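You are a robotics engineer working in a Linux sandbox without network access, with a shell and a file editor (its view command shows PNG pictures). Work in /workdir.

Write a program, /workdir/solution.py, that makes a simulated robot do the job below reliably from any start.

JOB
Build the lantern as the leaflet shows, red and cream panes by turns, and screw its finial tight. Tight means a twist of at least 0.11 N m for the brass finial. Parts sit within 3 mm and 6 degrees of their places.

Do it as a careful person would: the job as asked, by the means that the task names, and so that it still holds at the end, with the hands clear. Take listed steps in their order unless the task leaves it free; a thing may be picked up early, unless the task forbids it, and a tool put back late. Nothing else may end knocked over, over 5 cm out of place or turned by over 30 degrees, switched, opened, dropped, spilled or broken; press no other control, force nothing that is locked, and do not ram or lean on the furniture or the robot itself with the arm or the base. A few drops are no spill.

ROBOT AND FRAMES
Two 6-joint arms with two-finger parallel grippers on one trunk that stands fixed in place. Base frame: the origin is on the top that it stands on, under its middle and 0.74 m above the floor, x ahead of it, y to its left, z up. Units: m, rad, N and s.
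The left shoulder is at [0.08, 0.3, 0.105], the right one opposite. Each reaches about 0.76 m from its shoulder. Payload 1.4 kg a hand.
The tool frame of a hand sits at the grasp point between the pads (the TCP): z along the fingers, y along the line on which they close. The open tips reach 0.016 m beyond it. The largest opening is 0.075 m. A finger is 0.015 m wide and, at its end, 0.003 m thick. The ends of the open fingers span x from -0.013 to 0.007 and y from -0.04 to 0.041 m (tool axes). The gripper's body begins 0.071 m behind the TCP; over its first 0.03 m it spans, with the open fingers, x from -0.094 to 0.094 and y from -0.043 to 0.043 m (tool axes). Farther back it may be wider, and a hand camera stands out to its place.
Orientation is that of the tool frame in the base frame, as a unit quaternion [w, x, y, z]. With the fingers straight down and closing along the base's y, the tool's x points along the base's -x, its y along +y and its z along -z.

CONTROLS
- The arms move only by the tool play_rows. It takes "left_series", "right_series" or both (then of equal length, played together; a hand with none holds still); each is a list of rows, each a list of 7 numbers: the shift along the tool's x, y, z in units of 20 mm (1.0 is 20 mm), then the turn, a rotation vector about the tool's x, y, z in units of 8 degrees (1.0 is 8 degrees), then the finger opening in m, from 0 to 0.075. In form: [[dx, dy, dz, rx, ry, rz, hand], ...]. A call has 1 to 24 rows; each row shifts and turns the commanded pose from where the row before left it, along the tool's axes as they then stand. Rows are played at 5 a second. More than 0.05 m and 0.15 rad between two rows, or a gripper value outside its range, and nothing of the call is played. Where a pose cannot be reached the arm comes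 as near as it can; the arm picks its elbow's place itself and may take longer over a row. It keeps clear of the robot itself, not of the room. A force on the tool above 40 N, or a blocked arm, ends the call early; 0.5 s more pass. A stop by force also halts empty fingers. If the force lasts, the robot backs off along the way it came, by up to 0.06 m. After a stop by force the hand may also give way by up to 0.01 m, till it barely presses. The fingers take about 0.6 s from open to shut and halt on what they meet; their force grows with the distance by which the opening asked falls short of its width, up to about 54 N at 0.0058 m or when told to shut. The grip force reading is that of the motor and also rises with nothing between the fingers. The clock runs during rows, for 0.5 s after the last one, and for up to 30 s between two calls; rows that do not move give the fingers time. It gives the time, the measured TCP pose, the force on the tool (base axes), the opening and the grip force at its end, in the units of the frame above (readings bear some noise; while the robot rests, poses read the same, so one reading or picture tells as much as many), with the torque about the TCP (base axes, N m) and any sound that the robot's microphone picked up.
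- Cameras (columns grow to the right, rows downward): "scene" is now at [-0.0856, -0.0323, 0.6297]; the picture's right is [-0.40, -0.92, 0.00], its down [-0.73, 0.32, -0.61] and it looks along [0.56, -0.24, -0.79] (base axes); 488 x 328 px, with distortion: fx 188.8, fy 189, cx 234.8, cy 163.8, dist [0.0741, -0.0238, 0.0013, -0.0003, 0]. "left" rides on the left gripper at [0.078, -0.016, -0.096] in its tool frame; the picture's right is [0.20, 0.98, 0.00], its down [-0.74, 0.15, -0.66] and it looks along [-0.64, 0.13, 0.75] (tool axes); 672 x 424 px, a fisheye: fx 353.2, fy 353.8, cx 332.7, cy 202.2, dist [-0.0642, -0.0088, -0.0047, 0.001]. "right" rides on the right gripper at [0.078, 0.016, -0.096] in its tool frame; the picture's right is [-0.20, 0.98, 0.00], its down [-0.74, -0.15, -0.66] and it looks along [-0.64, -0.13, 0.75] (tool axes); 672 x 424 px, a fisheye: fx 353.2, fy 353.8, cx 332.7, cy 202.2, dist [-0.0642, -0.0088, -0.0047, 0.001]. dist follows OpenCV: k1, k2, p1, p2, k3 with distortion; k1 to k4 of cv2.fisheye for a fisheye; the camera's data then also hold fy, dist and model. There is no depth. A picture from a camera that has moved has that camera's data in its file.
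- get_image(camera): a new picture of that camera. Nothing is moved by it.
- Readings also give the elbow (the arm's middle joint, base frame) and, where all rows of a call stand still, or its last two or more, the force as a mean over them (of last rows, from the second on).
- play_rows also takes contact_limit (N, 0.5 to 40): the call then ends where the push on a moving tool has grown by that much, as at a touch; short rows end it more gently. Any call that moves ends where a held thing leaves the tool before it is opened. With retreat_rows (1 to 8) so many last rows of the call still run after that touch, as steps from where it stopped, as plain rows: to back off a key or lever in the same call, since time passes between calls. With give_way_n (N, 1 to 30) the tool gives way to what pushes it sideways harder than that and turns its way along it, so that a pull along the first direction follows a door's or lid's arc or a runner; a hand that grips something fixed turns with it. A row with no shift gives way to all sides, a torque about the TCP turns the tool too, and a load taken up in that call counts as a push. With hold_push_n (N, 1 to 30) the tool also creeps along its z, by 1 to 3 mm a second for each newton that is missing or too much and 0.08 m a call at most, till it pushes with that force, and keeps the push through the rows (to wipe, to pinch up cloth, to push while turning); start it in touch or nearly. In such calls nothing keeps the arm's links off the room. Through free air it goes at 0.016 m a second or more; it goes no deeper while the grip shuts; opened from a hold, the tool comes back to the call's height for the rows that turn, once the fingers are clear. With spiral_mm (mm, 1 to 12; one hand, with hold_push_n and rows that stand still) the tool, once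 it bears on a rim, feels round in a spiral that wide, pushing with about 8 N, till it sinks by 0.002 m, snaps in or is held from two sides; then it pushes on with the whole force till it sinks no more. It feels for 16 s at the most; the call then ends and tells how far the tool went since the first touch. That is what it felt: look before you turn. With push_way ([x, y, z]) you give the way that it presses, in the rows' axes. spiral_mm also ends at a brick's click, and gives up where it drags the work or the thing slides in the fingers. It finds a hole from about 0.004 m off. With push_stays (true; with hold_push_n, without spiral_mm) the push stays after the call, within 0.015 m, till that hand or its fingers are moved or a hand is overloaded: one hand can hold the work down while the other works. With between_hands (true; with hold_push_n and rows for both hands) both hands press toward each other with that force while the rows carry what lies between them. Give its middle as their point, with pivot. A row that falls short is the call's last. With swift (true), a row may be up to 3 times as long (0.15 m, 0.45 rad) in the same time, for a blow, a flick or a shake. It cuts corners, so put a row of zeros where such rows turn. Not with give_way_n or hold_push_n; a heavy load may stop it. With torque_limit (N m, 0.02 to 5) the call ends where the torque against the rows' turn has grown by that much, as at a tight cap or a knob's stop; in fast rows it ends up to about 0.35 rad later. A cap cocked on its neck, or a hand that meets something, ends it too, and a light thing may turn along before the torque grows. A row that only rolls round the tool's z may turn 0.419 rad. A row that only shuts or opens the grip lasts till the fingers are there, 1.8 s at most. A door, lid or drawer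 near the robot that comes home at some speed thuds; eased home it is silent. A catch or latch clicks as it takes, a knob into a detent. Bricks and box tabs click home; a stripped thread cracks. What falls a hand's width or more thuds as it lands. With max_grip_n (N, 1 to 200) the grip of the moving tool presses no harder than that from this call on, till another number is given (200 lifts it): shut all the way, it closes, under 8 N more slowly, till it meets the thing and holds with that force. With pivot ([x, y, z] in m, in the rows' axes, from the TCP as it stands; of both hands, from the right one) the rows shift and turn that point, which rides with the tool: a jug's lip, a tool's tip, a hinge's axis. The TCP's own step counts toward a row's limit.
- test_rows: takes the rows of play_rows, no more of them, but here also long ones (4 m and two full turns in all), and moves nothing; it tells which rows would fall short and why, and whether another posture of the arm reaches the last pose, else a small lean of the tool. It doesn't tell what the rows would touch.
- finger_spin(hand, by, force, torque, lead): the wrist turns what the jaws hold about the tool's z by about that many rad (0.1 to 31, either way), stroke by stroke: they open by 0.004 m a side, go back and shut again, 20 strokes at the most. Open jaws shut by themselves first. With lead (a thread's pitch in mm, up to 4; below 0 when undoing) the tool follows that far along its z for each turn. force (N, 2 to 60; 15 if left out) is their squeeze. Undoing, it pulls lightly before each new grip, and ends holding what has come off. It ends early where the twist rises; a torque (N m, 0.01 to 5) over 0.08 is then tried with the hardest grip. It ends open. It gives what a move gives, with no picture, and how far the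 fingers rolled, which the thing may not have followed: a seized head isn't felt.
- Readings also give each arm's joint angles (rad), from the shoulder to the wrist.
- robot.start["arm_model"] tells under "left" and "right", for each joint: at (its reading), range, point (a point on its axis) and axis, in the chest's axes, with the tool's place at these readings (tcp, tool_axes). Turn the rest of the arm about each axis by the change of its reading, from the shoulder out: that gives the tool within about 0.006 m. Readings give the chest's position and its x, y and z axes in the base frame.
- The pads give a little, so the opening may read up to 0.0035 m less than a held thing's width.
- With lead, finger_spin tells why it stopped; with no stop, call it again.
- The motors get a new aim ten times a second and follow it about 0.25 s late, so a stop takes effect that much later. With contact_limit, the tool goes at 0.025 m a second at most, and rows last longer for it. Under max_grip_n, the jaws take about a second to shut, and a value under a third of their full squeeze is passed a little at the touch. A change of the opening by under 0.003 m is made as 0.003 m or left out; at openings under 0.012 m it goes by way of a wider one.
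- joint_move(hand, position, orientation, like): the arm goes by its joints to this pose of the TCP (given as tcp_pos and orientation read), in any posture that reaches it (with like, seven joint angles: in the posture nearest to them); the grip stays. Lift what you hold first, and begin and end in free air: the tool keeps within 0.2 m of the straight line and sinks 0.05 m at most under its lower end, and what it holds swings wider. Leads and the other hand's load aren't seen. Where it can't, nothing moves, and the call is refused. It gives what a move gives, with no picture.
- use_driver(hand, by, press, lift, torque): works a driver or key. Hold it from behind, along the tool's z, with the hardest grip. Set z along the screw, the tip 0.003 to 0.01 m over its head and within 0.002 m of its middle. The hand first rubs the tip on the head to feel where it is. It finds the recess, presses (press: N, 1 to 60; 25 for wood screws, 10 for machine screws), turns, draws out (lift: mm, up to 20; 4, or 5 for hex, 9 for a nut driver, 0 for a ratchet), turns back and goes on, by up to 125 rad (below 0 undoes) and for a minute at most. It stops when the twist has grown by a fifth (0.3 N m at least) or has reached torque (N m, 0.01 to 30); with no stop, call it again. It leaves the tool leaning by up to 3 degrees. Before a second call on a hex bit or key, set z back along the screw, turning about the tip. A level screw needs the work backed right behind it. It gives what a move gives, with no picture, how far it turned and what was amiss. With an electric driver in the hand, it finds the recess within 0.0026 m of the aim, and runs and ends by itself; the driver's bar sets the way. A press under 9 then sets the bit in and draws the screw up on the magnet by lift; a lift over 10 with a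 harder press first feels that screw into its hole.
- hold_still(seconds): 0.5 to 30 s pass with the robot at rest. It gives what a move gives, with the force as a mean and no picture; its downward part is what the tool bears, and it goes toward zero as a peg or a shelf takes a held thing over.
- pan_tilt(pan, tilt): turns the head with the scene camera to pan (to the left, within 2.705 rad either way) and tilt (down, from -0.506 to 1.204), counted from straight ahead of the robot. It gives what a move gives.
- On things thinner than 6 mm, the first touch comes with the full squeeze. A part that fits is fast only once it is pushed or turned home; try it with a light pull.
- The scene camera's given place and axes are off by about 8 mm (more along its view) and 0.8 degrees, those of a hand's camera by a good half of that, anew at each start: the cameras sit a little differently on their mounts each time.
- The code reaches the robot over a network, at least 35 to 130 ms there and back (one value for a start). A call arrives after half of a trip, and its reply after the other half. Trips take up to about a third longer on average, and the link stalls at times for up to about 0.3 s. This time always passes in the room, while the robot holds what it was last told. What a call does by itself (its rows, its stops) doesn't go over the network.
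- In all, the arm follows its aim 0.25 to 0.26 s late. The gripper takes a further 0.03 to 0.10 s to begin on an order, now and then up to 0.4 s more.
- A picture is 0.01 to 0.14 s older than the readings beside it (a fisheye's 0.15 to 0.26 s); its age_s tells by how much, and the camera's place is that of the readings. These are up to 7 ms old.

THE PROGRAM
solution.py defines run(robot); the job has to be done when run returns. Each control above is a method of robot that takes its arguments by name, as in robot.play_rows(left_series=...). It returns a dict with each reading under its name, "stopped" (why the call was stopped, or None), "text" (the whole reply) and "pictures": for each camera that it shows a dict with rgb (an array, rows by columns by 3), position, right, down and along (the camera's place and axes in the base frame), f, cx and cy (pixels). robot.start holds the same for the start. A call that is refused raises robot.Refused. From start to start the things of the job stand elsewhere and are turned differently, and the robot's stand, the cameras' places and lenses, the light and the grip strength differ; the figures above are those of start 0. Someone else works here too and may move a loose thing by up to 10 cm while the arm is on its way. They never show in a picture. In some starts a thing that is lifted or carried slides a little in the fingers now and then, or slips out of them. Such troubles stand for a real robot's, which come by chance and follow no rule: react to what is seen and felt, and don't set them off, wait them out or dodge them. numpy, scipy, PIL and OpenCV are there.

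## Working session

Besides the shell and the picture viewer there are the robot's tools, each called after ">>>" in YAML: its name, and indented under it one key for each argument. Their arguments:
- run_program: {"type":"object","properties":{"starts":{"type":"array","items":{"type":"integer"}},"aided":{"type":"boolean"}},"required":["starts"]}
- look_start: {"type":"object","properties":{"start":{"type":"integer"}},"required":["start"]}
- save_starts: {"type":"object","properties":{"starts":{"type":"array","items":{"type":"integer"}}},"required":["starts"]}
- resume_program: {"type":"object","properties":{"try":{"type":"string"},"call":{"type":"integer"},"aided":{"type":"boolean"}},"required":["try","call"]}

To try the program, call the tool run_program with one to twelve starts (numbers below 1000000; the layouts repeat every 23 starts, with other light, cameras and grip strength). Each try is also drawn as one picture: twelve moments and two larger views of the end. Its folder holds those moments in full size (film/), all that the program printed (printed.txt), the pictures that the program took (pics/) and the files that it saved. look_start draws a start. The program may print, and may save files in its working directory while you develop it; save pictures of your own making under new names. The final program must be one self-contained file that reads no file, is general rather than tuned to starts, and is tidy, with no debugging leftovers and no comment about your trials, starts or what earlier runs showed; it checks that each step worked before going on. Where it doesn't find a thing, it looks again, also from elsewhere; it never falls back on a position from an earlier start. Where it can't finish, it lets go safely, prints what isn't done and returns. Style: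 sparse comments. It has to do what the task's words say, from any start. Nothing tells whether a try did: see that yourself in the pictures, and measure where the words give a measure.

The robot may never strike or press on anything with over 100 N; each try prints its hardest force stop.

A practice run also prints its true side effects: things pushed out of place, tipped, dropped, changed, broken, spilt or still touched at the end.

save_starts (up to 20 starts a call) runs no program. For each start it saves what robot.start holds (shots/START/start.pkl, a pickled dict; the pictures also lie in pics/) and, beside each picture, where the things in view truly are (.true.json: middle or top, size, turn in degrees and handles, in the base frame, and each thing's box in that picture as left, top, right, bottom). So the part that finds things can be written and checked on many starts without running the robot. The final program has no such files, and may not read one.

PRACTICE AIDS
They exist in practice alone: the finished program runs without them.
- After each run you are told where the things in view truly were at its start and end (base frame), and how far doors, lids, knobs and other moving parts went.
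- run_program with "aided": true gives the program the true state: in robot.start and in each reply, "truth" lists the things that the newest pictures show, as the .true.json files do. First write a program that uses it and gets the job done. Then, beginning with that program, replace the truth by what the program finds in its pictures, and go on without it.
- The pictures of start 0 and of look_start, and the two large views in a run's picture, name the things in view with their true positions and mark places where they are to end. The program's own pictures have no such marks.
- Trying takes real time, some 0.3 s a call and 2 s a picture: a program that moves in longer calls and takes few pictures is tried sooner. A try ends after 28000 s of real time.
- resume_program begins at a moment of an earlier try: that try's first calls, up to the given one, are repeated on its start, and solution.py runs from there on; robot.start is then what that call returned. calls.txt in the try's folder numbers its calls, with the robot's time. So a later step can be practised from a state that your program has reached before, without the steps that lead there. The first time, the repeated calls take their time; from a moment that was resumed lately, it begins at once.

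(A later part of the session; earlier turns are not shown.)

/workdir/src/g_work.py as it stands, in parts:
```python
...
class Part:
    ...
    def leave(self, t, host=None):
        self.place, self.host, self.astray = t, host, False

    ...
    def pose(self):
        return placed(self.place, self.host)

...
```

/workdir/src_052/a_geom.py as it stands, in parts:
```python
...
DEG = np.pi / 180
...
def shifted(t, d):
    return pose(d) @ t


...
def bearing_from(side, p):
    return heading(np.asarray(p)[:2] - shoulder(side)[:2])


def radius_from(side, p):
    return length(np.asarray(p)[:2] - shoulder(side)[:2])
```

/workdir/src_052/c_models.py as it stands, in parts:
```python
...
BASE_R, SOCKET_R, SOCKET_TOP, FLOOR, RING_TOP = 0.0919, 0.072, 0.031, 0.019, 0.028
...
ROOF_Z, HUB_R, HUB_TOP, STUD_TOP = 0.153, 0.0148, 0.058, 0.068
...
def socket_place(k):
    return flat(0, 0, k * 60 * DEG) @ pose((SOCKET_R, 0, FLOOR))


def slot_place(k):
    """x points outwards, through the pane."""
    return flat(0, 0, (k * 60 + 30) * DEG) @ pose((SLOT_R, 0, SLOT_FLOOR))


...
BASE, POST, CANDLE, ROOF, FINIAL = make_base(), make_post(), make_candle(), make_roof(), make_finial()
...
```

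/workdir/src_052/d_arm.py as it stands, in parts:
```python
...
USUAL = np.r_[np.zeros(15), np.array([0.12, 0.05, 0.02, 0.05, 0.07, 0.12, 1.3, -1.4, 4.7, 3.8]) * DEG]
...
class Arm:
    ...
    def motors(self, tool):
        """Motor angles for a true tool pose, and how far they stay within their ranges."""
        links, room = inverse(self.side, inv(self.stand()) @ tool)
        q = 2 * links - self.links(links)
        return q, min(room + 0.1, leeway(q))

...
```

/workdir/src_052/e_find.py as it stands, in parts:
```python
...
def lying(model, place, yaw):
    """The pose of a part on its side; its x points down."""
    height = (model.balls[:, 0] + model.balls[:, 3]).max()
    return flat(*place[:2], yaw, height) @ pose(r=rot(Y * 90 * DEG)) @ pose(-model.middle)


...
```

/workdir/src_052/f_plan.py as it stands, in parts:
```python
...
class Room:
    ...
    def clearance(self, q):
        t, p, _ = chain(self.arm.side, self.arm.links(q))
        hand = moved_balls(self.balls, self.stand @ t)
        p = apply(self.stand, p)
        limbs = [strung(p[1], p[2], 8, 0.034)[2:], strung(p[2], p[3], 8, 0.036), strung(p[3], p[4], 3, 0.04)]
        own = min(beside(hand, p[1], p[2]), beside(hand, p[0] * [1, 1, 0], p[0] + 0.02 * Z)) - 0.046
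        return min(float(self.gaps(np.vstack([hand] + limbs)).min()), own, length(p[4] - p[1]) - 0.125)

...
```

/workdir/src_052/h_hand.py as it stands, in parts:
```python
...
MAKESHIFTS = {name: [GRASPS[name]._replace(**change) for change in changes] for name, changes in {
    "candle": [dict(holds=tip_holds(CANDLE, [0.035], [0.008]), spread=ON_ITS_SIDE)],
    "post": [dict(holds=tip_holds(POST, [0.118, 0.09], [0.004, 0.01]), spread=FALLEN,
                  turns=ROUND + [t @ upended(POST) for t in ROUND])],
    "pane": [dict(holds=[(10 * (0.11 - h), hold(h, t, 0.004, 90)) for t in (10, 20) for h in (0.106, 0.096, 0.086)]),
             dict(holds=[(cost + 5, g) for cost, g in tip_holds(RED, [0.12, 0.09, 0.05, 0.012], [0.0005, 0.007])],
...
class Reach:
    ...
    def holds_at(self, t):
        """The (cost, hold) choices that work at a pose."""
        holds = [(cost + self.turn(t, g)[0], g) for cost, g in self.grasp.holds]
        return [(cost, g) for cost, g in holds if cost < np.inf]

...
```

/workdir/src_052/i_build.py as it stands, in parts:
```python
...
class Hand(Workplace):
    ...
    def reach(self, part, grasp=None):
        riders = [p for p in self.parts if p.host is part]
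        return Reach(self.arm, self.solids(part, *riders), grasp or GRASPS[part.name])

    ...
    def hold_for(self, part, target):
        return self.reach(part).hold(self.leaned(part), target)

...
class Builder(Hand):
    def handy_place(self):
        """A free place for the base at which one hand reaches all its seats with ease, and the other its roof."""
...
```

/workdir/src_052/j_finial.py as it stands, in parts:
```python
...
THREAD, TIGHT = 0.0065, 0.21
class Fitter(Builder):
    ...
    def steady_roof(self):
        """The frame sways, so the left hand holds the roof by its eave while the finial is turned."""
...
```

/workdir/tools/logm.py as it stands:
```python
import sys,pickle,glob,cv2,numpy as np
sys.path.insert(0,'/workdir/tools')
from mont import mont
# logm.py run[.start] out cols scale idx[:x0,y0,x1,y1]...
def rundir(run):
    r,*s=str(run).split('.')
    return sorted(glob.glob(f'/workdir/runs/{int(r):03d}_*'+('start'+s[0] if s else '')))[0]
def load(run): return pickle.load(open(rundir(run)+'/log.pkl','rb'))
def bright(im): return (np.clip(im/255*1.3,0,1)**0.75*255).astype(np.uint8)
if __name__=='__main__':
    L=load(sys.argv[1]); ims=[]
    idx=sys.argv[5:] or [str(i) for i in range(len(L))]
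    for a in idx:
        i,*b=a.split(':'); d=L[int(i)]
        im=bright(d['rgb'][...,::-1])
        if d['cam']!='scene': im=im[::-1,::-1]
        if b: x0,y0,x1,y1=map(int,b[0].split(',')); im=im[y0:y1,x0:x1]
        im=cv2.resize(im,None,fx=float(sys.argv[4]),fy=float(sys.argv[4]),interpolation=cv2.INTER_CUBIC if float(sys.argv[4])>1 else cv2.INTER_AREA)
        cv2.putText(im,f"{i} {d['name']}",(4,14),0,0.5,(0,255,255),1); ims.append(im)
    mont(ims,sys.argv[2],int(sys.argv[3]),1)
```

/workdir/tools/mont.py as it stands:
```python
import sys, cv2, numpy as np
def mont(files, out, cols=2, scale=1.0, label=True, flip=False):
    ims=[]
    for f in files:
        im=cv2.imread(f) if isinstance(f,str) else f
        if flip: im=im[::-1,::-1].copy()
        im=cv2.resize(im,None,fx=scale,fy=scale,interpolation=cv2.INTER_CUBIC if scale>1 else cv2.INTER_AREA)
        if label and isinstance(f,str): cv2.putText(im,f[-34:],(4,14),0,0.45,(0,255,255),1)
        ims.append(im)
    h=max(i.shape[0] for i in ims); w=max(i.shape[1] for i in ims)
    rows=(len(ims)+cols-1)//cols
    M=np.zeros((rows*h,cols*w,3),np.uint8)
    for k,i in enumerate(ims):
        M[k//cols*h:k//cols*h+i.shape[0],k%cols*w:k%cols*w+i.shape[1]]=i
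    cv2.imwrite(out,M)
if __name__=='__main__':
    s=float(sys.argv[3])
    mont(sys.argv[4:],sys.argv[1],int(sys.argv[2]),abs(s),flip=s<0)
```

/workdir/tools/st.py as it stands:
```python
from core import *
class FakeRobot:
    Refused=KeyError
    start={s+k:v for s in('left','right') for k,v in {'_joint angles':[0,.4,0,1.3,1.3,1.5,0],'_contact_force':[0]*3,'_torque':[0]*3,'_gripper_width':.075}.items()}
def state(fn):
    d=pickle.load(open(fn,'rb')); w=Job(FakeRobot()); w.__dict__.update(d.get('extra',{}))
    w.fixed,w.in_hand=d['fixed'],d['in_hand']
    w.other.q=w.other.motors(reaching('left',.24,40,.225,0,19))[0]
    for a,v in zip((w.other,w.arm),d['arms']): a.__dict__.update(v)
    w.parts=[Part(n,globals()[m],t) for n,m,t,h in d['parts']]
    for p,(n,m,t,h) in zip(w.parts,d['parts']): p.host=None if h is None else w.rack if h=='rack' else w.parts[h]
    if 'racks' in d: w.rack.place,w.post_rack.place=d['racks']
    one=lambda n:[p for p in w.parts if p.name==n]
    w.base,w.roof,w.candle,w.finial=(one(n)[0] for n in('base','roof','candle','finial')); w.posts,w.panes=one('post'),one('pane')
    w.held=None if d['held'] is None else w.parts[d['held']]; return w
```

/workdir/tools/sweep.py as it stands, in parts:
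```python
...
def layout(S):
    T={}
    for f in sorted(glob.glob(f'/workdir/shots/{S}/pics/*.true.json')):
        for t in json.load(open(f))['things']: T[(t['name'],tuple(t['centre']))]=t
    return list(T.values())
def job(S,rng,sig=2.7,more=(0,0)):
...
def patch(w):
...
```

>>> run_program:
  starts: [59,64,65,66,67,68,75,79,81]

```text
start 59: the simulator could not run this start; take another

start 64: the program ran to its end; ended at 1579 s after 927 calls; force stops 0; side effects: none; picture: runs/055_start64/film.png
truly, at the start (base frame, m): lantern base middle [0.408, -0.223, 0.016], turned 122.0 degrees; electric candle middle [0.171, -0.154, 0.033], turned -121.0 degrees; lantern post middle [0.207, 0.069, 0.075], turned -90.0 degrees; red silk pane middle [0.227, -0.382, 0.069], turned -90.0 degrees; lantern post middle [0.207, 0.023, 0.075], turned -90.0 degrees; cream silk pane middle [0.362, -0.382, 0.069], turned -90.0 degrees; lantern post middle [0.207, -0.023, 0.075], turned -90.0 degrees; red silk pane middle [0.272, -0.382, 0.069], turned -90.0 degrees; lantern post middle [0.253, 0.069, 0.075], turned -90.0 degrees; cream silk pane middle [0.407, -0.382, 0.069], turned -90.0 degrees; lantern post middle [0.253, 0.023, 0.075], turned -90.0 degrees; red silk pane middle [0.317, -0.382, 0.069], turned -90.0 degrees; lantern post middle [0.253, -0.023, 0.075], turned -90.0 degrees; cream silk pane middle [0.452, -0.382, 0.069], turned -90.0 degrees; lantern roof middle [0.391, 0.025, 0.034], turned -97.0 degrees; model leg middle [0.367, 0.348, 0.033], turned -90.0 degrees
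truly, at the end (base frame, m): lantern base middle [0.321, -0.198, 0.016], turned 141.0 degrees; electric candle middle [0.321, -0.198, 0.051], turned -130.0 degrees; lantern post middle [0.31, -0.269, 0.092], turned -175.0 degrees; red silk pane middle [0.281, -0.246, 0.084], turned -39.0 degrees; lantern post middle [0.377, -0.244, 0.092], turned -141.0 degrees; cream silk pane middle [0.26, -0.189, 0.084], turned 81.0 degrees; red silk pane middle [0.298, -0.14, 0.084], turned 21.0 degrees; lantern post middle [0.254, -0.224, 0.092], turned -128.0 degrees; cream silk pane middle [0.343, -0.257, 0.084], turned 21.0 degrees; lantern post middle [0.265, -0.153, 0.092], turned -129.0 degrees; red silk pane middle [0.383, -0.208, 0.084], turned 81.0 degrees; lantern post middle [0.333, -0.127, 0.092], turned -131.0 degrees; lantern roof middle [0.321, -0.199, 0.187], turned -99.0 degrees; brass finial middle [0.321, -0.199, 0.232], turned -138.0 degrees; model leg middle [0.319, 0.348, 0.033], turned -90.0 degrees; model leg middle [0.271, 0.348, 0.033], turned -90.0 degrees
The lantern is built and its finial is tight.

start 65: the program ran to its end; ended at 1763 s after 1072 calls; force stops 0; side effects: none; picture: runs/055_start65/film.png
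truly, at the start (base frame, m): lantern base middle [0.299, -0.224, 0.016], turned -118.0 degrees; electric candle middle [0.167, -0.474, 0.033], turned -177.0 degrees; lantern post middle [0.207, 0.069, 0.075], turned -90.0 degrees; red silk pane middle [0.227, -0.382, 0.069], turned -90.0 degrees; lantern post middle [0.207, 0.023, 0.075], turned -90.0 degrees; cream silk pane middle [0.362, -0.382, 0.069], turned -90.0 degrees; lantern post middle [0.207, -0.023, 0.075], turned -90.0 degrees; red silk pane middle [0.272, -0.382, 0.069], turned -90.0 degrees; lantern post middle [0.253, 0.069, 0.075], turned -90.0 degrees; cream silk pane middle [0.407, -0.382, 0.069], turned -90.0 degrees; lantern post middle [0.253, 0.023, 0.075], turned -90.0 degrees; red silk pane middle [0.317, -0.382, 0.069], turned -90.0 degrees; lantern post middle [0.253, -0.023, 0.075], turned -90.0 degrees; cream silk pane middle [0.452, -0.382, 0.069], turned -90.0 degrees; lantern roof middle [0.413, 0.023, 0.034], turned -84.0 degrees; brass finial middle [0.383, -0.502, 0.012], turned -79.0 degrees
truly, at the end (base frame, m): lantern base middle [0.315, -0.195, 0.016], turned -96.0 degrees; electric candle middle [0.315, -0.196, 0.051], turned -79.0 degrees; lantern post middle [0.257, -0.153, 0.092], turned -109.0 degrees; red silk pane middle [0.253, -0.189, 0.084], turned 84.0 degrees; lantern post middle [0.323, -0.124, 0.092], turned -129.0 degrees; cream silk pane middle [0.278, -0.245, 0.084], turned -36.0 degrees; red silk pane middle [0.34, -0.253, 0.084], turned 23.0 degrees; lantern post middle [0.249, -0.224, 0.092], turned -128.0 degrees; cream silk pane middle [0.29, -0.139, 0.084], turned 23.0 degrees; lantern post middle [0.307, -0.267, 0.092], turned -153.0 degrees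; lantern post middle [0.373, -0.238, 0.092], turned -153.0 degrees; cream silk pane middle [0.377, -0.203, 0.084], turned 84.0 degrees; lantern roof middle [0.315, -0.196, 0.187], turned -97.0 degrees; brass finial middle [0.315, -0.196, 0.232], turned -136.0 degrees; model leg middle [0.319, 0.348, 0.033], turned -90.0 degrees; model leg middle [0.271, 0.348, 0.033], turned -90.0 degrees
Setback: something is in the hand's way.
The lantern is built and its finial is tight.

start 66: the program ran to its end; ended at 1928 s after 1306 calls; force stops 0; side effects: none; picture: runs/055_start66/film.png
truly, at the start (base frame, m): lantern base middle [0.383, -0.218, 0.016], turned 20.0 degrees; electric candle middle [0.189, -0.24, 0.033], turned 39.0 degrees; lantern post middle [0.207, 0.069, 0.075], turned -90.0 degrees; red silk pane middle [0.227, -0.382, 0.069], turned -90.0 degrees; lantern post middle [0.207, 0.023, 0.075], turned -90.0 degrees; cream silk pane middle [0.362, -0.382, 0.069], turned -90.0 degrees; lantern post middle [0.207, -0.023, 0.075], turned -90.0 degrees; red silk pane middle [0.272, -0.382, 0.069], turned -90.0 degrees; lantern post middle [0.253, 0.069, 0.075], turned -90.0 degrees; cream silk pane middle [0.408, -0.382, 0.069], turned -90.0 degrees; lantern post middle [0.253, 0.023, 0.075], turned -90.0 degrees; red silk pane middle [0.317, -0.382, 0.069], turned -90.0 degrees; lantern post middle [0.253, -0.023, 0.075], turned -90.0 degrees; cream silk pane middle [0.452, -0.382, 0.069], turned -90.0 degrees; lantern roof middle [0.403, 0.019, 0.034], turned -80.0 degrees; model leg middle [0.367, 0.348, 0.033], turned -90.0 degrees
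truly, at the end (base frame, m): lantern base middle [0.319, -0.2, 0.016], turned 21.0 degrees; electric candle middle [0.319, -0.2, 0.051], turned 75.0 degrees; lantern post middle [0.264, -0.155, 0.092], turned 159.0 degrees; red silk pane middle [0.258, -0.19, 0.084], turned 81.0 degrees; lantern post middle [0.331, -0.129, 0.092], turned -130.0 degrees; cream silk pane middle [0.28, -0.248, 0.084], turned -39.0 degrees; lantern post middle [0.252, -0.226, 0.092], turned -60.0 degrees; red silk pane middle [0.341, -0.258, 0.084], turned 21.0 degrees; lantern post middle [0.308, -0.271, 0.092], turned -144.0 degrees; cream silk pane middle [0.297, -0.142, 0.084], turned 21.0 degrees; lantern post middle [0.376, -0.245, 0.092], turned -163.0 degrees; cream silk pane middle [0.381, -0.211, 0.084], turned 81.0 degrees; lantern roof middle [0.32, -0.2, 0.187], turned -99.0 degrees; brass finial middle [0.402, -0.465, 0.012], turned -80.0 degrees; model leg middle [0.319, 0.348, 0.033], turned -90.0 degrees; model leg middle [0.271, 0.348, 0.033], turned -90.0 degrees
Setback: the post is not where it was.
Setback: a post has been knocked.
Setback: the hand can't get at the finial.
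Setback: the base is not to be seen.
Setback: the hand can't get at the finial.
Setback: the hand can't get at the finial.
Setback: the hand can't get at the finial.
Setback: the hand can't get at the finial.
Not done: 1 x finial not fitted, finial not tight.

start 67: the simulator could not run this start; take another

start 68: the program ran to its end; ended at 1745 s after 1028 calls; force stops 0; side effects: none; picture: runs/055_start68/film.png
truly, at the start (base frame, m): lantern base middle [0.207, -0.168, 0.016], turned -9.0 degrees; electric candle middle [0.165, -0.418, 0.033], turned 51.0 degrees; lantern post middle [0.207, 0.069, 0.075], turned -90.0 degrees; red silk pane middle [0.227, -0.382, 0.069], turned -90.0 degrees; lantern post middle [0.207, 0.023, 0.075], turned -90.0 degrees; cream silk pane middle [0.362, -0.382, 0.069], turned -90.0 degrees; lantern post middle [0.207, -0.023, 0.075], turned -90.0 degrees; red silk pane middle [0.272, -0.382, 0.069], turned -90.0 degrees; lantern post middle [0.253, 0.069, 0.075], turned -90.0 degrees; cream silk pane middle [0.407, -0.383, 0.069], turned -90.0 degrees; lantern post middle [0.253, 0.023, 0.075], turned -90.0 degrees; red silk pane middle [0.317, -0.382, 0.069], turned -90.0 degrees; lantern post middle [0.253, -0.023, 0.075], turned -90.0 degrees; cream silk pane middle [0.452, -0.382, 0.069], turned -90.0 degrees; lantern roof middle [0.42, 0.015, 0.034], turned -90.0 degrees; model leg middle [0.367, 0.348, 0.033], turned -90.0 degrees
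truly, at the end (base frame, m): lantern base middle [0.292, -0.198, 0.016], turned -38.0 degrees; electric candle middle [0.291, -0.198, 0.051], turned 147.0 degrees; lantern post middle [0.281, -0.269, 0.092], turned -177.0 degrees; red silk pane middle [0.23, -0.188, 0.084], turned 82.0 degrees; lantern post middle [0.348, -0.242, 0.092], turned -141.0 degrees; cream silk pane middle [0.254, -0.245, 0.084], turned -38.0 degrees; red silk pane middle [0.314, -0.255, 0.084], turned 22.0 degrees; lantern post middle [0.225, -0.224, 0.092], turned -129.0 degrees; cream silk pane middle [0.267, -0.14, 0.084], turned 22.0 degrees; lantern post middle [0.235, -0.153, 0.092], turned -111.0 degrees; lantern post middle [0.302, -0.126, 0.092], turned -113.0 degrees; cream silk pane middle [0.353, -0.206, 0.084], turned 82.0 degrees; lantern roof middle [0.291, -0.198, 0.187], turned -98.0 degrees; brass finial middle [0.291, -0.198, 0.232], turned -136.0 degrees; model leg middle [0.271, 0.348, 0.033], turned -90.0 degrees; model leg middle [0.319, 0.348, 0.033], turned -90.0 degrees
The lantern is built and its finial is tight.

start 75: the simulator could not run this start; take another

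start 79: the program ran to its end; ended at 1783 s after 1057 calls; force stops 0; side effects: none; picture: runs/055_start79/film.png
truly, at the start (base frame, m): lantern base middle [0.335, -0.208, 0.016], turned -84.0 degrees; electric candle middle [0.137, -0.457, 0.033], turned 115.0 degrees; lantern post middle [0.207, 0.069, 0.075], turned -90.0 degrees; red silk pane middle [0.227, -0.382, 0.069], turned -90.0 degrees; lantern post middle [0.207, 0.023, 0.075], turned -90.0 degrees; cream silk pane middle [0.362, -0.382, 0.069], turned -90.0 degrees; lantern post middle [0.207, -0.023, 0.075], turned -90.0 degrees; red silk pane middle [0.272, -0.382, 0.069], turned -90.0 degrees; lantern post middle [0.253, 0.069, 0.075], turned -90.0 degrees; cream silk pane middle [0.407, -0.383, 0.069], turned -90.0 degrees; lantern post middle [0.253, 0.023, 0.075], turned -90.0 degrees; red silk pane middle [0.317, -0.382, 0.069], turned -90.0 degrees; lantern post middle [0.253, -0.023, 0.075], turned -90.0 degrees; cream silk pane middle [0.452, -0.382, 0.069], turned -90.0 degrees; lantern roof middle [0.376, 0.011, 0.034], turned -94.0 degrees; brass finial middle [0.254, -0.489, 0.012], turned -108.0 degrees
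truly, at the end (base frame, m): lantern base middle [0.323, -0.204, 0.016], turned -98.0 degrees; electric candle middle [0.323, -0.204, 0.051], turned -147.0 degrees; lantern post middle [0.266, -0.16, 0.092], turned -128.0 degrees; red silk pane middle [0.261, -0.195, 0.084], turned 82.0 degrees; lantern post middle [0.333, -0.133, 0.092], turned -128.0 degrees; cream silk pane middle [0.285, -0.253, 0.084], turned -38.0 degrees; red silk pane middle [0.345, -0.262, 0.084], turned 22.0 degrees; lantern post middle [0.256, -0.231, 0.092], turned -128.0 degrees; cream silk pane middle [0.299, -0.146, 0.084], turned 22.0 degrees; lantern post middle [0.313, -0.275, 0.092], turned -155.0 degrees; lantern post middle [0.379, -0.248, 0.092], turned -155.0 degrees; cream silk pane middle [0.385, -0.213, 0.084], turned 82.0 degrees; lantern roof middle [0.322, -0.204, 0.187], turned -98.0 degrees; brass finial middle [0.322, -0.204, 0.232], turned 177.0 degrees; model leg middle [0.319, 0.348, 0.033], turned -90.0 degrees; model leg middle [0.271, 0.348, 0.033], turned -90.0 degrees
The lantern is built and its finial is tight.

start 81: the simulator could not run this start; take another
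```

```bash
cd /workdir; ls runs/055_start66; ls runs/055_start66/pics | wc -l; cat runs/055_start66/printed.txt; ls runs/055_start66/pics | tail -150 | grep png | tr '\n' ' '
```

```text
calls.txt
film
film.png
pics
printed.txt
solution.py
476
Setback: the post is not where it was.
Setback: a post has been knocked.
Setback: the hand can't get at the finial.
Setback: the base is not to be seen.
Setback: the hand can't get at the finial.
Setback: the hand can't get at the finial.
Setback: the hand can't get at the finial.
Setback: the hand can't get at the finial.
Not done: 1 x finial not fitted, finial not tight.
214_right.png 216_right.png 220_right.png 223_right.png 226_right.png 231_right.png 244_right.png 246_right.png 250_right.png 253_right.png 257_right.png 267_right.png 285_right.png 287_right.png 292_right.png 296_right.png 298_right.png 303_right.png 326_right.png 328_right.png 332_right.png 336_right.png 338_right.png 347_right.png 363_right.png 365_right.png 371_right.png 377_right.png 380_right.png 387_right.png 445_right.png 451_right.png 468_right.png 471_right.png 478_right.png 482_right.png 484_right.png 489_right.png 509_right.png 512_right.png 517_right.png 524_right.png 541_right.png 576_right.png 579_right.png 587_right.png 593_right.png 599_right.png 630_right.png 632_right.png 636_right.png 641_right.png 650_right.png 699_right.png 709_right.png 732_right.png 735_right.png 742_right.png 747_right.png 756_right.png 782_right.png 784_right.png 788_right.png 794_right.png 810_right.png 814_right.png 817_right.png 826_right.png 891_right.png 897_right.png 914_right.png 918_right.png 925_right.png 931_right.png 939_right.png 
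```

View /workdir/runs/055_start66/film.png

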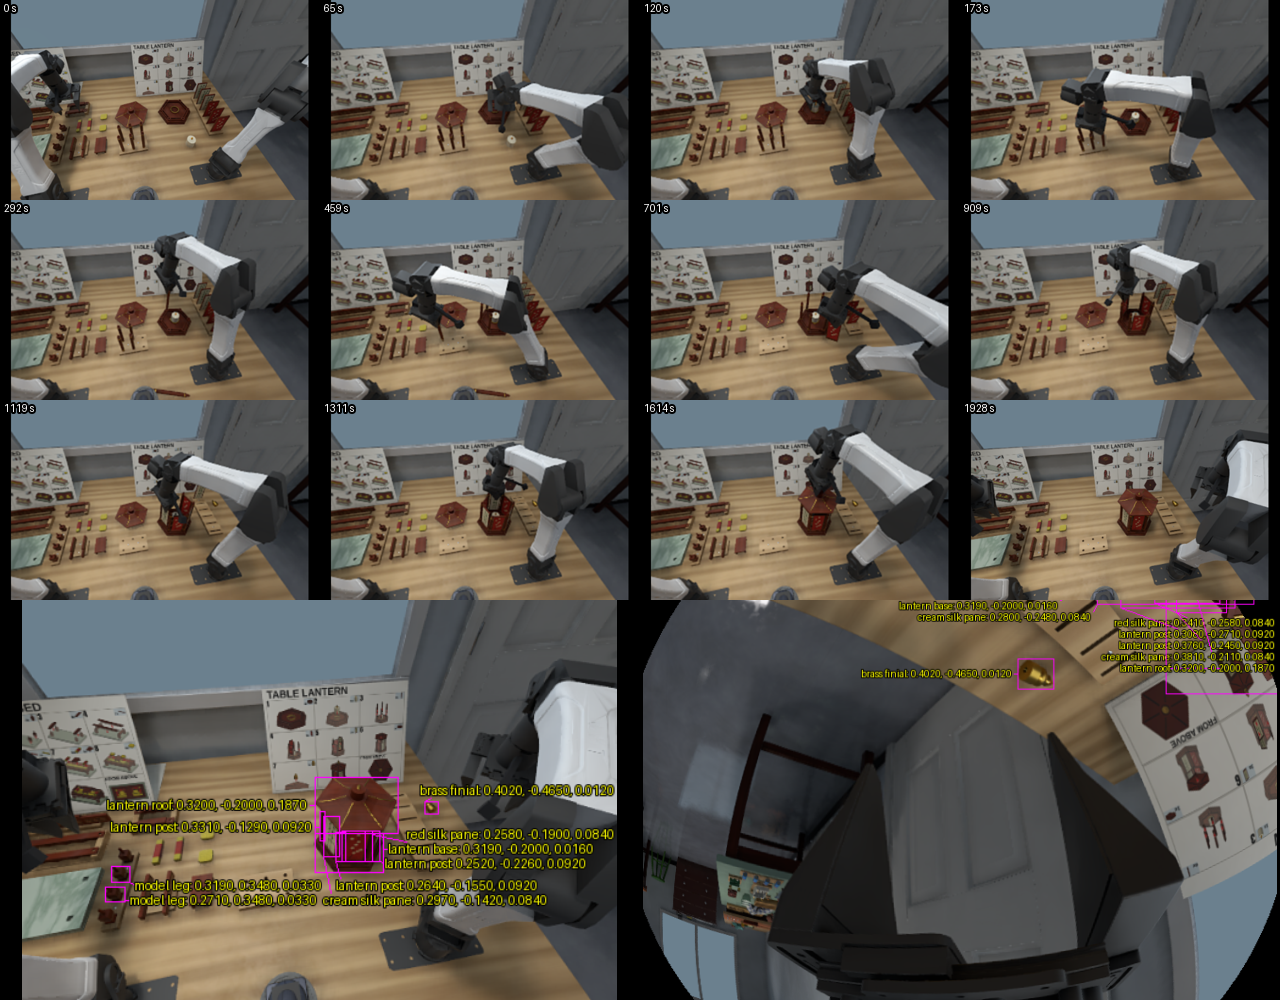

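>>> save_starts:
  starts: [55,64,65,66,68,79]

```text
shots/55: start.pkl, pics/000_scene.true.json, pics/000_right.true.json, pics/000_left.true.json
shots/64: start.pkl, pics/000_scene.true.json, pics/000_right.true.json, pics/000_left.true.json
shots/65: start.pkl, pics/000_scene.true.json, pics/000_right.true.json, pics/000_left.true.json
shots/66: start.pkl, pics/000_scene.true.json, pics/000_right.true.json, pics/000_left.true.json
shots/68: start.pkl, pics/000_scene.true.json, pics/000_right.true.json, pics/000_left.true.json
shots/79: start.pkl, pics/000_scene.true.json, pics/000_right.true.json, pics/000_left.true.json
```

```bash
cd /workdir; cat tools/sweep.py; cat tools/core.py; ls shots
```

```text
from st import *
import json,time,glob
def layout(S):
    T={}
    for f in sorted(glob.glob(f'/workdir/shots/{S}/pics/*.true.json')):
        for t in json.load(open(f))['things']: T[(t['name'],tuple(t['centre']))]=t
    return list(T.values())
def job(S,rng,sig=2.7,more=(0,0)):
    w=state('/workdir/runs/049_start50/state_c43.pkl'); T=layout(S)
    one=lambda n:[t for t in T if t['name']==n]
    ps=np.array([t['centre'] for t in T if t['name'].endswith('silk pane')]); po=np.array([t['centre'] for t in T if t['name']=='lantern post'])
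    dy=ps[0,1]+.382; dx=-.05 if dy<-.12 else 0
    posts=flat(.23+dx,.023+dy,0); panes=flat(.3395+dx,-.382+dy,0)
    ex=rng.normal(0,.008); S_=pose((ex+more[0],more[1],0))
    posts,panes=S_@posts,S_@panes
    w.post_rack.leave(posts); w.rack.leave(panes)
    for p,t in zip(w.posts,sorted(POST_PLACES,key=lambda t:t[:2,3]@(0.3,1))): p.leave(posts@t)
    leaflet = pose(X * (w.panes[-1].pose[0, 3] + 0.062), rot(Y * 15 * DEG))
    w.fixed = [moved_solid(POST_RACK.solids[-1], posts), moved_solid(PANE_RACK.solids[-1], panes),
                      box_solid((0, -1, -0.1), (0.3, 1, 0.5), leaflet),
                      box_solid((0.12, posts[1, 3] + 0.1, 0), (1, 1, 0.07)),
                      box_solid((-0.075, -0.045, 0), (0.015, 0.045, 0.7))]
    for p,n in((w.base,'lantern base'),(w.roof,'lantern roof'),(w.candle,'electric candle')):
        t=one(n)[0]; p.leave(S_@flat(*t['centre'][:2],t['yaw']*DEG))
    t=one('brass finial')[0]
    w.finial.leave(S_@(lying(FINIAL,t['centre'],rng.uniform(0,6.3) if rng.random()<.7 else t['yaw']*DEG) if t['tilt']>45 else flat(*t['centre'][:2],0)))
    for a in (w.arm,w.other):
        a.errors=USUAL.copy(); a.errors[3:6]=np.clip(rng.normal(0,sig,3),-5.5,5.5)*DEG; a.errors[1:3]=rng.normal(0,.5,2)*DEG; a.doubt=0
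    w.other.doubt=.04
    w.arm.q=w.arm.motors(reaching('right',.25,10,.205,0,15))[0]
    return w
LOG=[]
def patch(w):
    def travel(tool):
        path=w.way_to(tool)
        if not path: raise Trouble('no free way (%s spare %.3f)'%(w.held and w.held.name,w.arm.motors(tool)[1]))
        w.arm.q=path[-1]
    def at(tool): w.arm.q=w.arm.motors(tool)[0]
    def take(part,g,grasp):
        w.planned_hold=g; g=inv(part.pose)@w.leaned(part)@g; w.grasp=grasp; w.arm.opening=grasp.opening
        travel(way_out(w.arm,part.pose@g)[-1]); tool=part.pose@g
        sp=w.arm.motors(tool)[1]
        if sp<.02: LOG.append('%s tight %.3f'%(part.name,sp))
        if grasp is not GRASPS[part.name]: LOG.append('MAKESHIFT %s w%.0f'%(part.name,grasp.width*1e3))
        w.held=part; w.in_hand=squeezed(inv(tool)@part.pose,part.name=='pane'); w.arm.opening=0; at(shifted(tool,Z*(grasp.depth+.006)))
    def let_go(t,host=None):
        tool=t@inv(w.in_hand); w.arm.opening=w.grasp.opening-.004; w.held.leave(t if host is None else inv(host.pose)@t,host); w.held=None; at(way_out(w.arm,tool)[-1])
    def set_down(t):
        travel(shifted(t@inv(w.in_hand),Z*.018)); let_go(t)
    def put(seat,host):
        w.look=lambda h:(None,0.0)
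        part=w.held
        turn=w.reach(part,w.grasp).turn(placed(seat,host),inv(w.in_hand))[1]
        if turn is None: raise Trouble('awry '+part.name)
        ts,aside=seat@turn,.008*Z
        if host is w.base and (part.name == "pane" or part.name == "post" and len(w.racked()) < 6):
            aside = 0.032 * unit(host.pose[:3, :3] @ seat[:3, 3] * [1, 1, 0]) + 0.002 * Z
        travel(eased(w.arm,w.over(ts,host,.005,aside)))
        sp=min(w.arm.motors(w.over(ts,host,h))[1] for h in(.006,-w.grasp.depth))
        if sp<.02: LOG.append('put %s tight %.3f'%(part.name,sp))
        let_go(placed(ts,host),host)
    def straighten():
        w.arm.opening=.032
        for p in w.panes: travel(way_out(w.arm,p.pose@w.best_hold(p,p.pose))[-1])
    def steady():
        w.arm.opening=OPEN
        travel(reaching("right", 0.25, bearing_from("right", w.base.pose[:3, 3]) / DEG - 55, 0.2, 0, 15))
        with w.left_hand() as arm:
            arm.doubt=0; ways=ways_to_pinch(Room(arm,w.solids(*w.built()),None,OPEN),w.roof.pose); arm.opening=OPEN
            if not ways: raise Trouble('no pinch')
            *way,pinch=ways[0][1]; LOG.append('pinch %.0f/%.0f'%(ways[0][0]*1e3,length((way[0]-pinch)[:3,3])*1e3))
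            for b in way: travel(b)
            arm.opening=.005; at(pinch); arm.width=.005
        w.steadied=True
    def screw():
        w.arm.opening=.042; travel(w.round_finial(30))
        for z in (THREAD,0):
            w.finial.leave(pose(Z*(HUB_TOP+z)),w.roof); room=w.room(w.finial)
            s=[w.arm.motors(w.round_finial(y)) for y in range(-42,55,8)]
            sp,c=min(x[1] for x in s),min(room.clearance(x[0]) for x in s)
            if sp<.02 or c<.002: LOG.append('stroke spare %.3f clear %.4f'%(sp,c))
    w.travel,w.take,w.set_down,w.put,w.straighten_panes,w.steady_roof,w.screw_finial=travel,take,set_down,put,straighten,steady,screw
    w.open_to=lambda o:setattr(w.arm,'opening',o); w.see=lambda *a:None; w.see_lantern=lambda p:None; w.check_roof=lambda:None; w.arm.picture=lambda *a:None
    w.withdraw_left=lambda:None
if __name__=='__main__':
    for seed in range(int(sys.argv[1]),int(sys.argv[2])):
        S=[0,2,3,5,7,8,11,14,15,16,17,24,27][seed%13]; rng=np.random.default_rng(seed); LOG.clear(); t0=time.time()
        w=job(S,rng); patch(w)
        try: w.build_frame(); w.fit_finial(); r='ok'
        except Trouble as e: r='FAIL %s built %d'%(e,len(w.built()))
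        print(seed,'S',S,(w.arm.errors[3:6]/DEG).round(1),r,LOG,'base r %.2f b %.0f'%(radius_from('right',w.base.pose[:3,3]),bearing_from('right',w.base.pose[:3,3])/DEG),'%.0fs'%(time.time()-t0),flush=True)
import sys,glob,pickle
sys.path.insert(0,'/workdir/tools')
for _f in sorted(glob.glob('/workdir/src/[a-y]_*.py')): exec(compile(open(_f).read(),_f,'exec'))
from logm import load,bright,rundir
from mont import mont
np.set_printoptions(precision=4,suppress=True,linewidth=190)
DFit=collections.namedtuple("DFit","pose a b match seen marks hits")
def draw(pic,items,scale=2,crop=True,text='',pad=12):
    im=cv2.resize(bright(pic.rgb[...,::-1]),None,fx=scale,fy=scale,interpolation=cv2.INTER_CUBIC); allu=[]
    cs,_=cv2.findContours(cv2.resize(pic.blind,None,fx=scale,fy=scale,interpolation=cv2.INTER_NEAREST),cv2.RETR_LIST,cv2.CHAIN_APPROX_NONE); cv2.drawContours(im,cs,-1,(255,100,0),1)
    for it in items:
        if isinstance(it,DFit): u=pic.project(apply(it.pose,it.marks[:,:3])); h=it.hits
        else:
            mk=outline(pic,it[0],it[1]); u=pic.project(apply(it[1],mk[:,:3])); h=np.full(len(u),2)
        allu.append(u)
        for q,k in zip(u,h):
            x,y=np.rint((q+0.5)*scale-0.5).astype(int); cv2.circle(im,(int(x),int(y)),1 if scale>1.5 else 0,[(255,0,255),(0,255,0),(255,255,0)][int(k)],-1)
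    if crop and len(allu) and len(np.vstack(allu)):
        u=np.vstack(allu); a=np.maximum((u.min(0)-pad)*scale,0).astype(int); b=((u.max(0)+pad)*scale).astype(int); im=im[a[1]:b[1],a[0]:b[0]]
    im=np.ascontiguousarray(im[::-1,::-1] if pic.fisheye else im)
    cv2.putText(im,text,(3,12),0,0.42,(0,255,255),1); return im
def tr(d,name): return [t for t in d['truth'] if t['name']==name]
class _R: pass
def offline_arm(side='right'):
    r=_R(); r.start={side+'_joint angles':[0,.4,0,1.3,1.3,1.5,0],side+'_contact_force':[0]*3,side+'_torque':[0]*3,side+'_gripper_width':.075}
    return Arm(r,side)
def picof(a,d,margin=5,own=False):
    if own: a.errors=d['errors']; a.origin=d.get('origin',np.eye(4))
    pic=Picture(d); pic.q,pic.slack,pic.width=d['q'],d.get('slack',0),d['g']; pic.d=d; pic.balance(d.get('gains',a.gains)); a.place(pic,margin); return pic
0
106
107
108
11
115
14
15
16
17
2
24
27
3
46
48
49
5
50
51
53
54
55
61
64
65
66
68
7
71
72
73
74
76
77
79
8
84
93
94
95
96
97
99
```

```bash
cd /workdir; cat > /tmp/t8.py <<'E'
import sys; sys.path.insert(0,'/workdir/tools')
from sweep import *
import os
for S in sorted(map(int,os.listdir('/workdir/shots'))):
    T=layout(S); f=[t for t in T if t['name']=='brass finial']; ps=[t for t in T if t['name'].endswith('silk pane')]
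    if f: t=f[0]; print(S,S%23,t['centre'],t['yaw'],t['tilt'],'dy from rack %.3f'%(t['centre'][1]-ps[0]['centre'][1]),'r %.3f b %.0f'%(radius_from('right',t['centre']),bearing_from('right',t['centre'])/DEG))
    else: print(S,S%23,'not in view')
E
python3 /tmp/t8.py; cat runs/055_start66/calls.txt | grep -n get_image | tail -90 | tr '\n' ';' | cut -c1-2500
```

```text
0 0 [0.34, -0.464, 0.012] -85.0 90 dy from rack -0.082 r 0.324 b -30
2 2 [0.412, -0.493, 0.012] -87.0 90 dy from rack -0.111 r 0.401 b -29
3 3 [0.383, -0.504, 0.012] -41.0 90 dy from rack -0.122 r 0.382 b -32
5 5 [0.396, -0.481, 0.012] -38.0 90 dy from rack -0.099 r 0.382 b -28
7 7 [0.277, -0.491, 0.012] -167.0 90 dy from rack -0.109 r 0.289 b -41
8 8 [0.237, -0.494, 0.012] -103.0 90 dy from rack -0.112 r 0.263 b -48
11 11 [0.241, -0.577, 0.012] 46.0 96 dy from rack -0.095 r 0.331 b -57
14 14 [0.276, -0.492, 0.012] -149.0 90 dy from rack -0.110 r 0.289 b -42
15 15 [0.382, -0.618, 0.012] -72.0 90 dy from rack -0.086 r 0.453 b -45
16 16 [0.41, -0.501, 0.012] -60.0 90 dy from rack -0.119 r 0.404 b -30
17 17 [0.337, -0.423, 0.012] 57.0 90 dy from rack -0.091 r 0.303 b -24
24 1 [0.432, -0.474, 0.012] -171.0 90 dy from rack -0.092 r 0.411 b -25
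27 4 [0.366, -0.474, 0.012] -16.0 90 dy from rack -0.092 r 0.352 b -30
46 0 [0.34, -0.464, 0.012] -85.0 90 dy from rack -0.082 r 0.324 b -30
48 2 not in view
49 3 [0.383, -0.504, 0.012] -41.0 90 dy from rack -0.122 r 0.382 b -32
50 4 [0.366, -0.474, 0.012] -16.0 90 dy from rack -0.092 r 0.352 b -30
51 5 [0.396, -0.481, 0.012] -38.0 90 dy from rack -0.099 r 0.382 b -28
53 7 [0.277, -0.491, 0.012] -167.0 90 dy from rack -0.109 r 0.289 b -41
54 8 [0.237, -0.494, 0.012] -103.0 90 dy from rack -0.112 r 0.263 b -48
55 9 [0.328, -0.586, 0.012] -70.0 90 dy from rack -0.104 r 0.392 b -47
61 15 [0.382, -0.618, 0.012] -72.0 90 dy from rack -0.086 r 0.453 b -45
64 18 not in view
65 19 [0.383, -0.502, 0.012] -79.0 90 dy from rack -0.120 r 0.381 b -32
66 20 not in view
68 22 not in view
71 2 not in view
72 3 [0.383, -0.504, 0.012] -41.0 90 dy from rack -0.122 r 0.382 b -32
73 4 [0.366, -0.474, 0.012] -16.0 90 dy from rack -0.092 r 0.352 b -30
74 5 [0.396, -0.481, 0.012] -38.0 90 dy from rack -0.099 r 0.382 b -28
76 7 [0.277, -0.491, 0.012] -167.0 90 dy from rack -0.109 r 0.289 b -41
77 8 [0.237, -0.494, 0.012] -103.0 90 dy from rack -0.112 r 0.263 b -48
79 10 [0.254, -0.489, 0.012] -108.0 90 dy from rack -0.107 r 0.271 b -44
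84 15 [0.382, -0.618, 0.012] -72.0 90 dy from rack -0.086 r 0.453 b -45
93 1 [0.432, -0.474, 0.012] -171.0 90 dy from rack -0.092 r 0.411 b -25
94 2 not in view
95 3 [0.383, -0.504, 0.012] -41.0 90 dy from rack -0.122 r 0.382 b -32
96 4 [0.366, -0.474, 0.012] -16.0 90 dy from rack -0.092 r 0.352 b -30
97 5 [0.396, -0.481, 0.012] -38.0 90 dy from rack -0.099 r 0.382 b -28
99 7 [0.277, -0.491, 0.012] -167.0 90 dy from rack -0.109 r 0.289 b -41
106 14 [0.276, -0.492, 0.012] -149.0 90 dy from rack -0.110 r 0.289 b -42
107 15 [0.382, -0.618, 0.012] -72.0 90 dy from rack -0.086 r 0.453 b -45
108 16 [0.41, -0.501, 0.012] -60.0 90 dy from rack -0.119 r 0.404 b -30
115 0 [0.34, -0.464, 0.012] -85.0 90 dy from rack -0.082 r 0.324 b -30
1015:1015 1376.8 s get_image;1017:1017 1379.2 s get_image;1019:1019 1381.5 s get_image;1021:1021 1384.2 s get_image;1023:1023 1386.6 s get_image;1025:1025 1389.1 s get_image;1027:1027 1398.1 s get_image;1033:1033 1403.4 s get_image;1036:1036 1408.5 s get_image;1038:1038 1416.2 s get_image;1043:1043 1421.5 s get_image;1064:1064 1442.7 s get_image;1066:1066 1448.2 s get_image;1068:1068 1454.2 s get_image;1070:1070 1459.4 s get_image;1072:1072 1468.0 s get_image;1075:1075 1475.0 s get_image;1077:1077 1480.2 s get_image;1079:1079 1488.2 s get_image;1090:1090 1514.3 s get_image;1103:1103 1544.8 s get_image;1105:1105 1551.9 s get_image;1107:1107 1559.8 s get_image;1109:1109 1566.8 s get_image;1111:1111 1575.3 s get_image;1113:1113 1580.3 s get_image;1115:1115 1584.6 s get_image;1117:1117 1588.2 s get_image;1125:1125 1595.5 s get_image;1128:1128 1600.6 s get_image;1130:1130 1611.3 s get_image;1137:1137 1617.0 s get_image;1158:1158 1638.8 s get_image;1159:1159 1639.0 s get_image;1162:1162 1644.7 s get_image;1164:1164 1650.6 s get_image;1166:1166 1653.5 s get_image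;1168:1168 1656.4 s get_image;1174:1174 1662.9 s get_image;1181:1181 1669.3 s get_image;1186:1186 1676.8 s get_image;1188:1188 1679.1 s get_image;1190:1190 1681.9 s get_image;1192:1192 1685.3 s get_image;1195:1195 1691.9 s get_image;1198:1198 1698.8 s get_image;1200:1200 1701.1 s get_image;1202:1202 1703.4 s get_image;1204:1204 1706.1 s get_image;1206:1206 1708.4 s get_image;1210:1210 1721.7 s get_image;1212:1212 1724.1 s get_image;1214:1214 1726.9 s get_image;1216:1216 1729.9 s get_image;1219:1219 1736.5 s get_image;1221:1221 1742.0 s get_image;1223:1223 1744.3 s get_image;1225:1225 1746.6 s get_image;1227:1227 1749.3 s get_image;1229:1229 1751.7 s get_image;1233:1233 1772.0 s get_image;1235:1235 1774.3 s get_image;1237:1237 1777.2 s get_image;1239:1239 1780.3 s get_image;1242:1242 1786.9 s get_image;1245:1245 1793.7 s get_image;1247:1247 1796.0 s get_image;1249:1249 1798.3 s get_image;1251:1251 1801.0 s get_image;1253:1253 1803.3 s get_image;1257:1257 1823.8 s get_image;1259:1259 1826.1 s get_image;1261:1261 1829.7 s get_image;1263:1263 1833.3 s get_image;1266:1266 1840.3 s get_image;1269:1269 1847.0 s get_image;1271:1271 1849.3 s get_image;1273:1273 1851.6 s get_image;1275:1275 1854.3 s get_image;1277:1277 1856.6 s get_image;1281:1281 1874.9 s get_image;1283:1283 1877.2 s get_image;1285:1285 1880.0 s get_image;1287:1287 1883.0 s get_image;1290:1290 1889.6 s get_image;1292:1292 1895.1 s get_image;1294:1
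```

```bash
cd /workdir; cat > /tmp/t9.py <<'E'
import sys; sys.path.insert(0,'/workdir/tools')
from sweep import *
def built(S,rng,sig=0):
    w=job(S,rng,sig); w.candle.leave(pose(Z*FLOOR),w.base); w.base.leave(w.handy_place())
    for k,p in enumerate(w.posts): p.leave(socket_place(k),w.base)
    for k,p in enumerate(w.panes): p.leave(slot_place(k),w.base)
    w.roof.leave(pose(Z*ROOF_Z),w.base); patch(w); w.steady_roof()
    return w
if __name__=='__main__':
    w=built(0,np.random.default_rng(1)); print('rack',w.rack.pose[:2,3])
    target=w.roof.pose@pose(Z*(HUB_TOP+THREAD))
    for p in [(.402,-.465),(.34,-.464),(.43,-.465),(.25,-.465),(.41,-.49)]:
        row=''
        for yaw in range(-180,180,10):
            w.finial.leave(lying(FINIAL,p,yaw*DEG))
            g=w.hold_for(w.finial,target)
            if g is not None: row+='#'
            else:
                r=w.reach(w.finial,MAKESHIFTS['finial'][0]); row+='m' if r.holds_at(w.finial.pose) else '.'
        print(p,row,flush=True)
E
time python3 /tmp/t9.py
```

```text
rack [ 0.3423 -0.382 ]
(0.402, -0.465) mmm#######mmmmmmmmmmmm#######mmmmmmm
(0.34, -0.464) mm##########mmmmmmm##########mmmmmmm
(0.43, -0.465) m..#######mmmmmmmmmmmmmmm####mmm....
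(0.25, -0.465) ############################mmmmmmmm
(0.41, -0.49) mmm######mmmmmmmmmmmmmm######mmmmmmm
real	0m33.124s
user	0m32.442s
sys	0m0.067s
```

```bash
cd /workdir; cat > /tmp/t10.py <<'E'
import sys; sys.path.insert(0,'/tmp')
from t9 import *
w=built(0,np.random.default_rng(1)); target=w.roof.pose@pose(Z*(HUB_TOP+THREAD))
for q4 in (-5,-3,0,3,5):
  for q5 in (-3,3):
    w.arm.errors=USUAL.copy(); w.arm.errors[3]=q4*DEG; w.arm.errors[4]=q5*DEG
    w.finial.leave(lying(FINIAL,(.402,-.465),-170*DEG))
    r=w.reach(w.finial,MAKESHIFTS['finial'][0]); out=[]
    for c,g in r.grasp.holds:
        best=[]
        for s in r.grasp.turns:
            tool=w.finial.pose@s@g
            if tool[2,2]<-.8:
                q,sp=w.arm.motors(tool); best.append('%.0f: sp %.3f/%.3f cl %.4f q4 %.0f q6 %.0f'%(np.arccos(-tool[2,2])/DEG,sp,w.arm.motors(shifted(tool,Z*.0085))[1],r.open.clearance(q),q[3]/DEG,q[5]/DEG))
        out.append(best)
    print(q4,q5,len(r.holds_at(w.finial.pose)),w.hold_for(w.finial,target) is not None,[b for b in out[0]+out[1] if ' q6 ' in b and abs(float(b.split()[-1]))<118])
E
time python3 /tmp/t10.py
```

```text
-5 -3 1 False ['0: sp 0.322/0.291 cl 0.0047 q4 68 q6 -32', '15: sp 0.537/0.507 cl -0.0019 q4 56 q6 -27', '30: sp 0.731/0.700 cl -0.0076 q4 45 q6 -24', '30: sp -0.271/-0.307 cl -0.0076 q4 101 q6 -45', '15: sp 0.066/0.035 cl -0.0020 q4 82 q6 -38']
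-5 3 1 False ['0: sp 0.322/0.291 cl 0.0047 q4 68 q6 -32', '15: sp 0.537/0.507 cl -0.0019 q4 56 q6 -27', '30: sp 0.731/0.700 cl -0.0075 q4 45 q6 -24', '30: sp -0.271/-0.307 cl -0.0077 q4 101 q6 -45', '15: sp 0.066/0.035 cl -0.0019 q4 82 q6 -38']
-3 -3 1 False ['0: sp 0.356/0.326 cl 0.0047 q4 66 q6 -32', '15: sp 0.572/0.542 cl -0.0019 q4 54 q6 -27', '30: sp 0.765/0.735 cl -0.0076 q4 43 q6 -24', '30: sp -0.236/-0.272 cl -0.0076 q4 99 q6 -45', '15: sp 0.101/0.070 cl -0.0020 q4 80 q6 -38']
-3 3 1 False ['0: sp 0.356/0.326 cl 0.0047 q4 66 q6 -32', '15: sp 0.572/0.542 cl -0.0019 q4 54 q6 -27', '30: sp 0.765/0.735 cl -0.0075 q4 43 q6 -24', '30: sp -0.236/-0.272 cl -0.0076 q4 99 q6 -45', '15: sp 0.101/0.070 cl -0.0019 q4 80 q6 -38']
0 -3 1 False ['0: sp 0.409/0.379 cl 0.0047 q4 63 q6 -32', '15: sp 0.624/0.594 cl -0.0019 q4 51 q6 -27', '30: sp 0.818/0.787 cl -0.0076 q4 40 q6 -24', '30: sp -0.184/-0.220 cl -0.0076 q4 96 q6 -45', '15: sp 0.153/0.122 cl -0.0019 q4 77 q6 -38']
0 3 1 False ['0: sp 0.409/0.379 cl 0.0047 q4 63 q6 -32', '15: sp 0.624/0.594 cl -0.0019 q4 51 q6 -27', '30: sp 0.818/0.787 cl -0.0075 q4 40 q6 -24', '30: sp -0.184/-0.220 cl -0.0076 q4 96 q6 -45', '15: sp 0.153/0.122 cl -0.0019 q4 77 q6 -38']
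3 -3 1 False ['0: sp 0.461/0.431 cl 0.0047 q4 60 q6 -32', '15: sp 0.677/0.646 cl -0.0020 q4 48 q6 -27', '30: sp 0.870/0.840 cl -0.0076 q4 37 q6 -24', '30: sp -0.131/-0.167 cl -0.0075 q4 93 q6 -45', '15: sp 0.206/0.175 cl -0.0019 q4 74 q6 -38']
3 3 1 False ['0: sp 0.461/0.431 cl 0.0047 q4 60 q6 -32', '15: sp 0.677/0.646 cl -0.0019 q4 48 q6 -27', '30: sp 0.870/0.840 cl -0.0076 q4 37 q6 -24', '30: sp -0.131/-0.167 cl -0.0075 q4 93 q6 -45', '15: sp 0.206/0.175 cl -0.0019 q4 74 q6 -38']
5 -3 1 False ['0: sp 0.496/0.466 cl 0.0047 q4 58 q6 -32', '15: sp 0.711/0.681 cl -0.0020 q4 46 q6 -27', '30: sp 0.905/0.875 cl -0.0076 q4 35 q6 -24', '30: sp -0.096/-0.132 cl -0.0075 q4 91 q6 -45', '15: sp 0.240/0.210 cl -0.0019 q4 72 q6 -38']
5 3 1 False ['0: sp 0.496/0.466 cl 0.0047 q4 58 q6 -32', '15: sp 0.711/0.681 cl -0.0019 q4 46 q6 -27', '30: sp 0.905/0.875 cl -0.0076 q4 35 q6 -24', '30: sp -0.096/-0.132 cl -0.0075 q4 91 q6 -45', '15: sp 0.240/0.210 cl -0.0019 q4 72 q6 -38']
real	0m1.954s
user	0m2.082s
sys	0m0.040s
```

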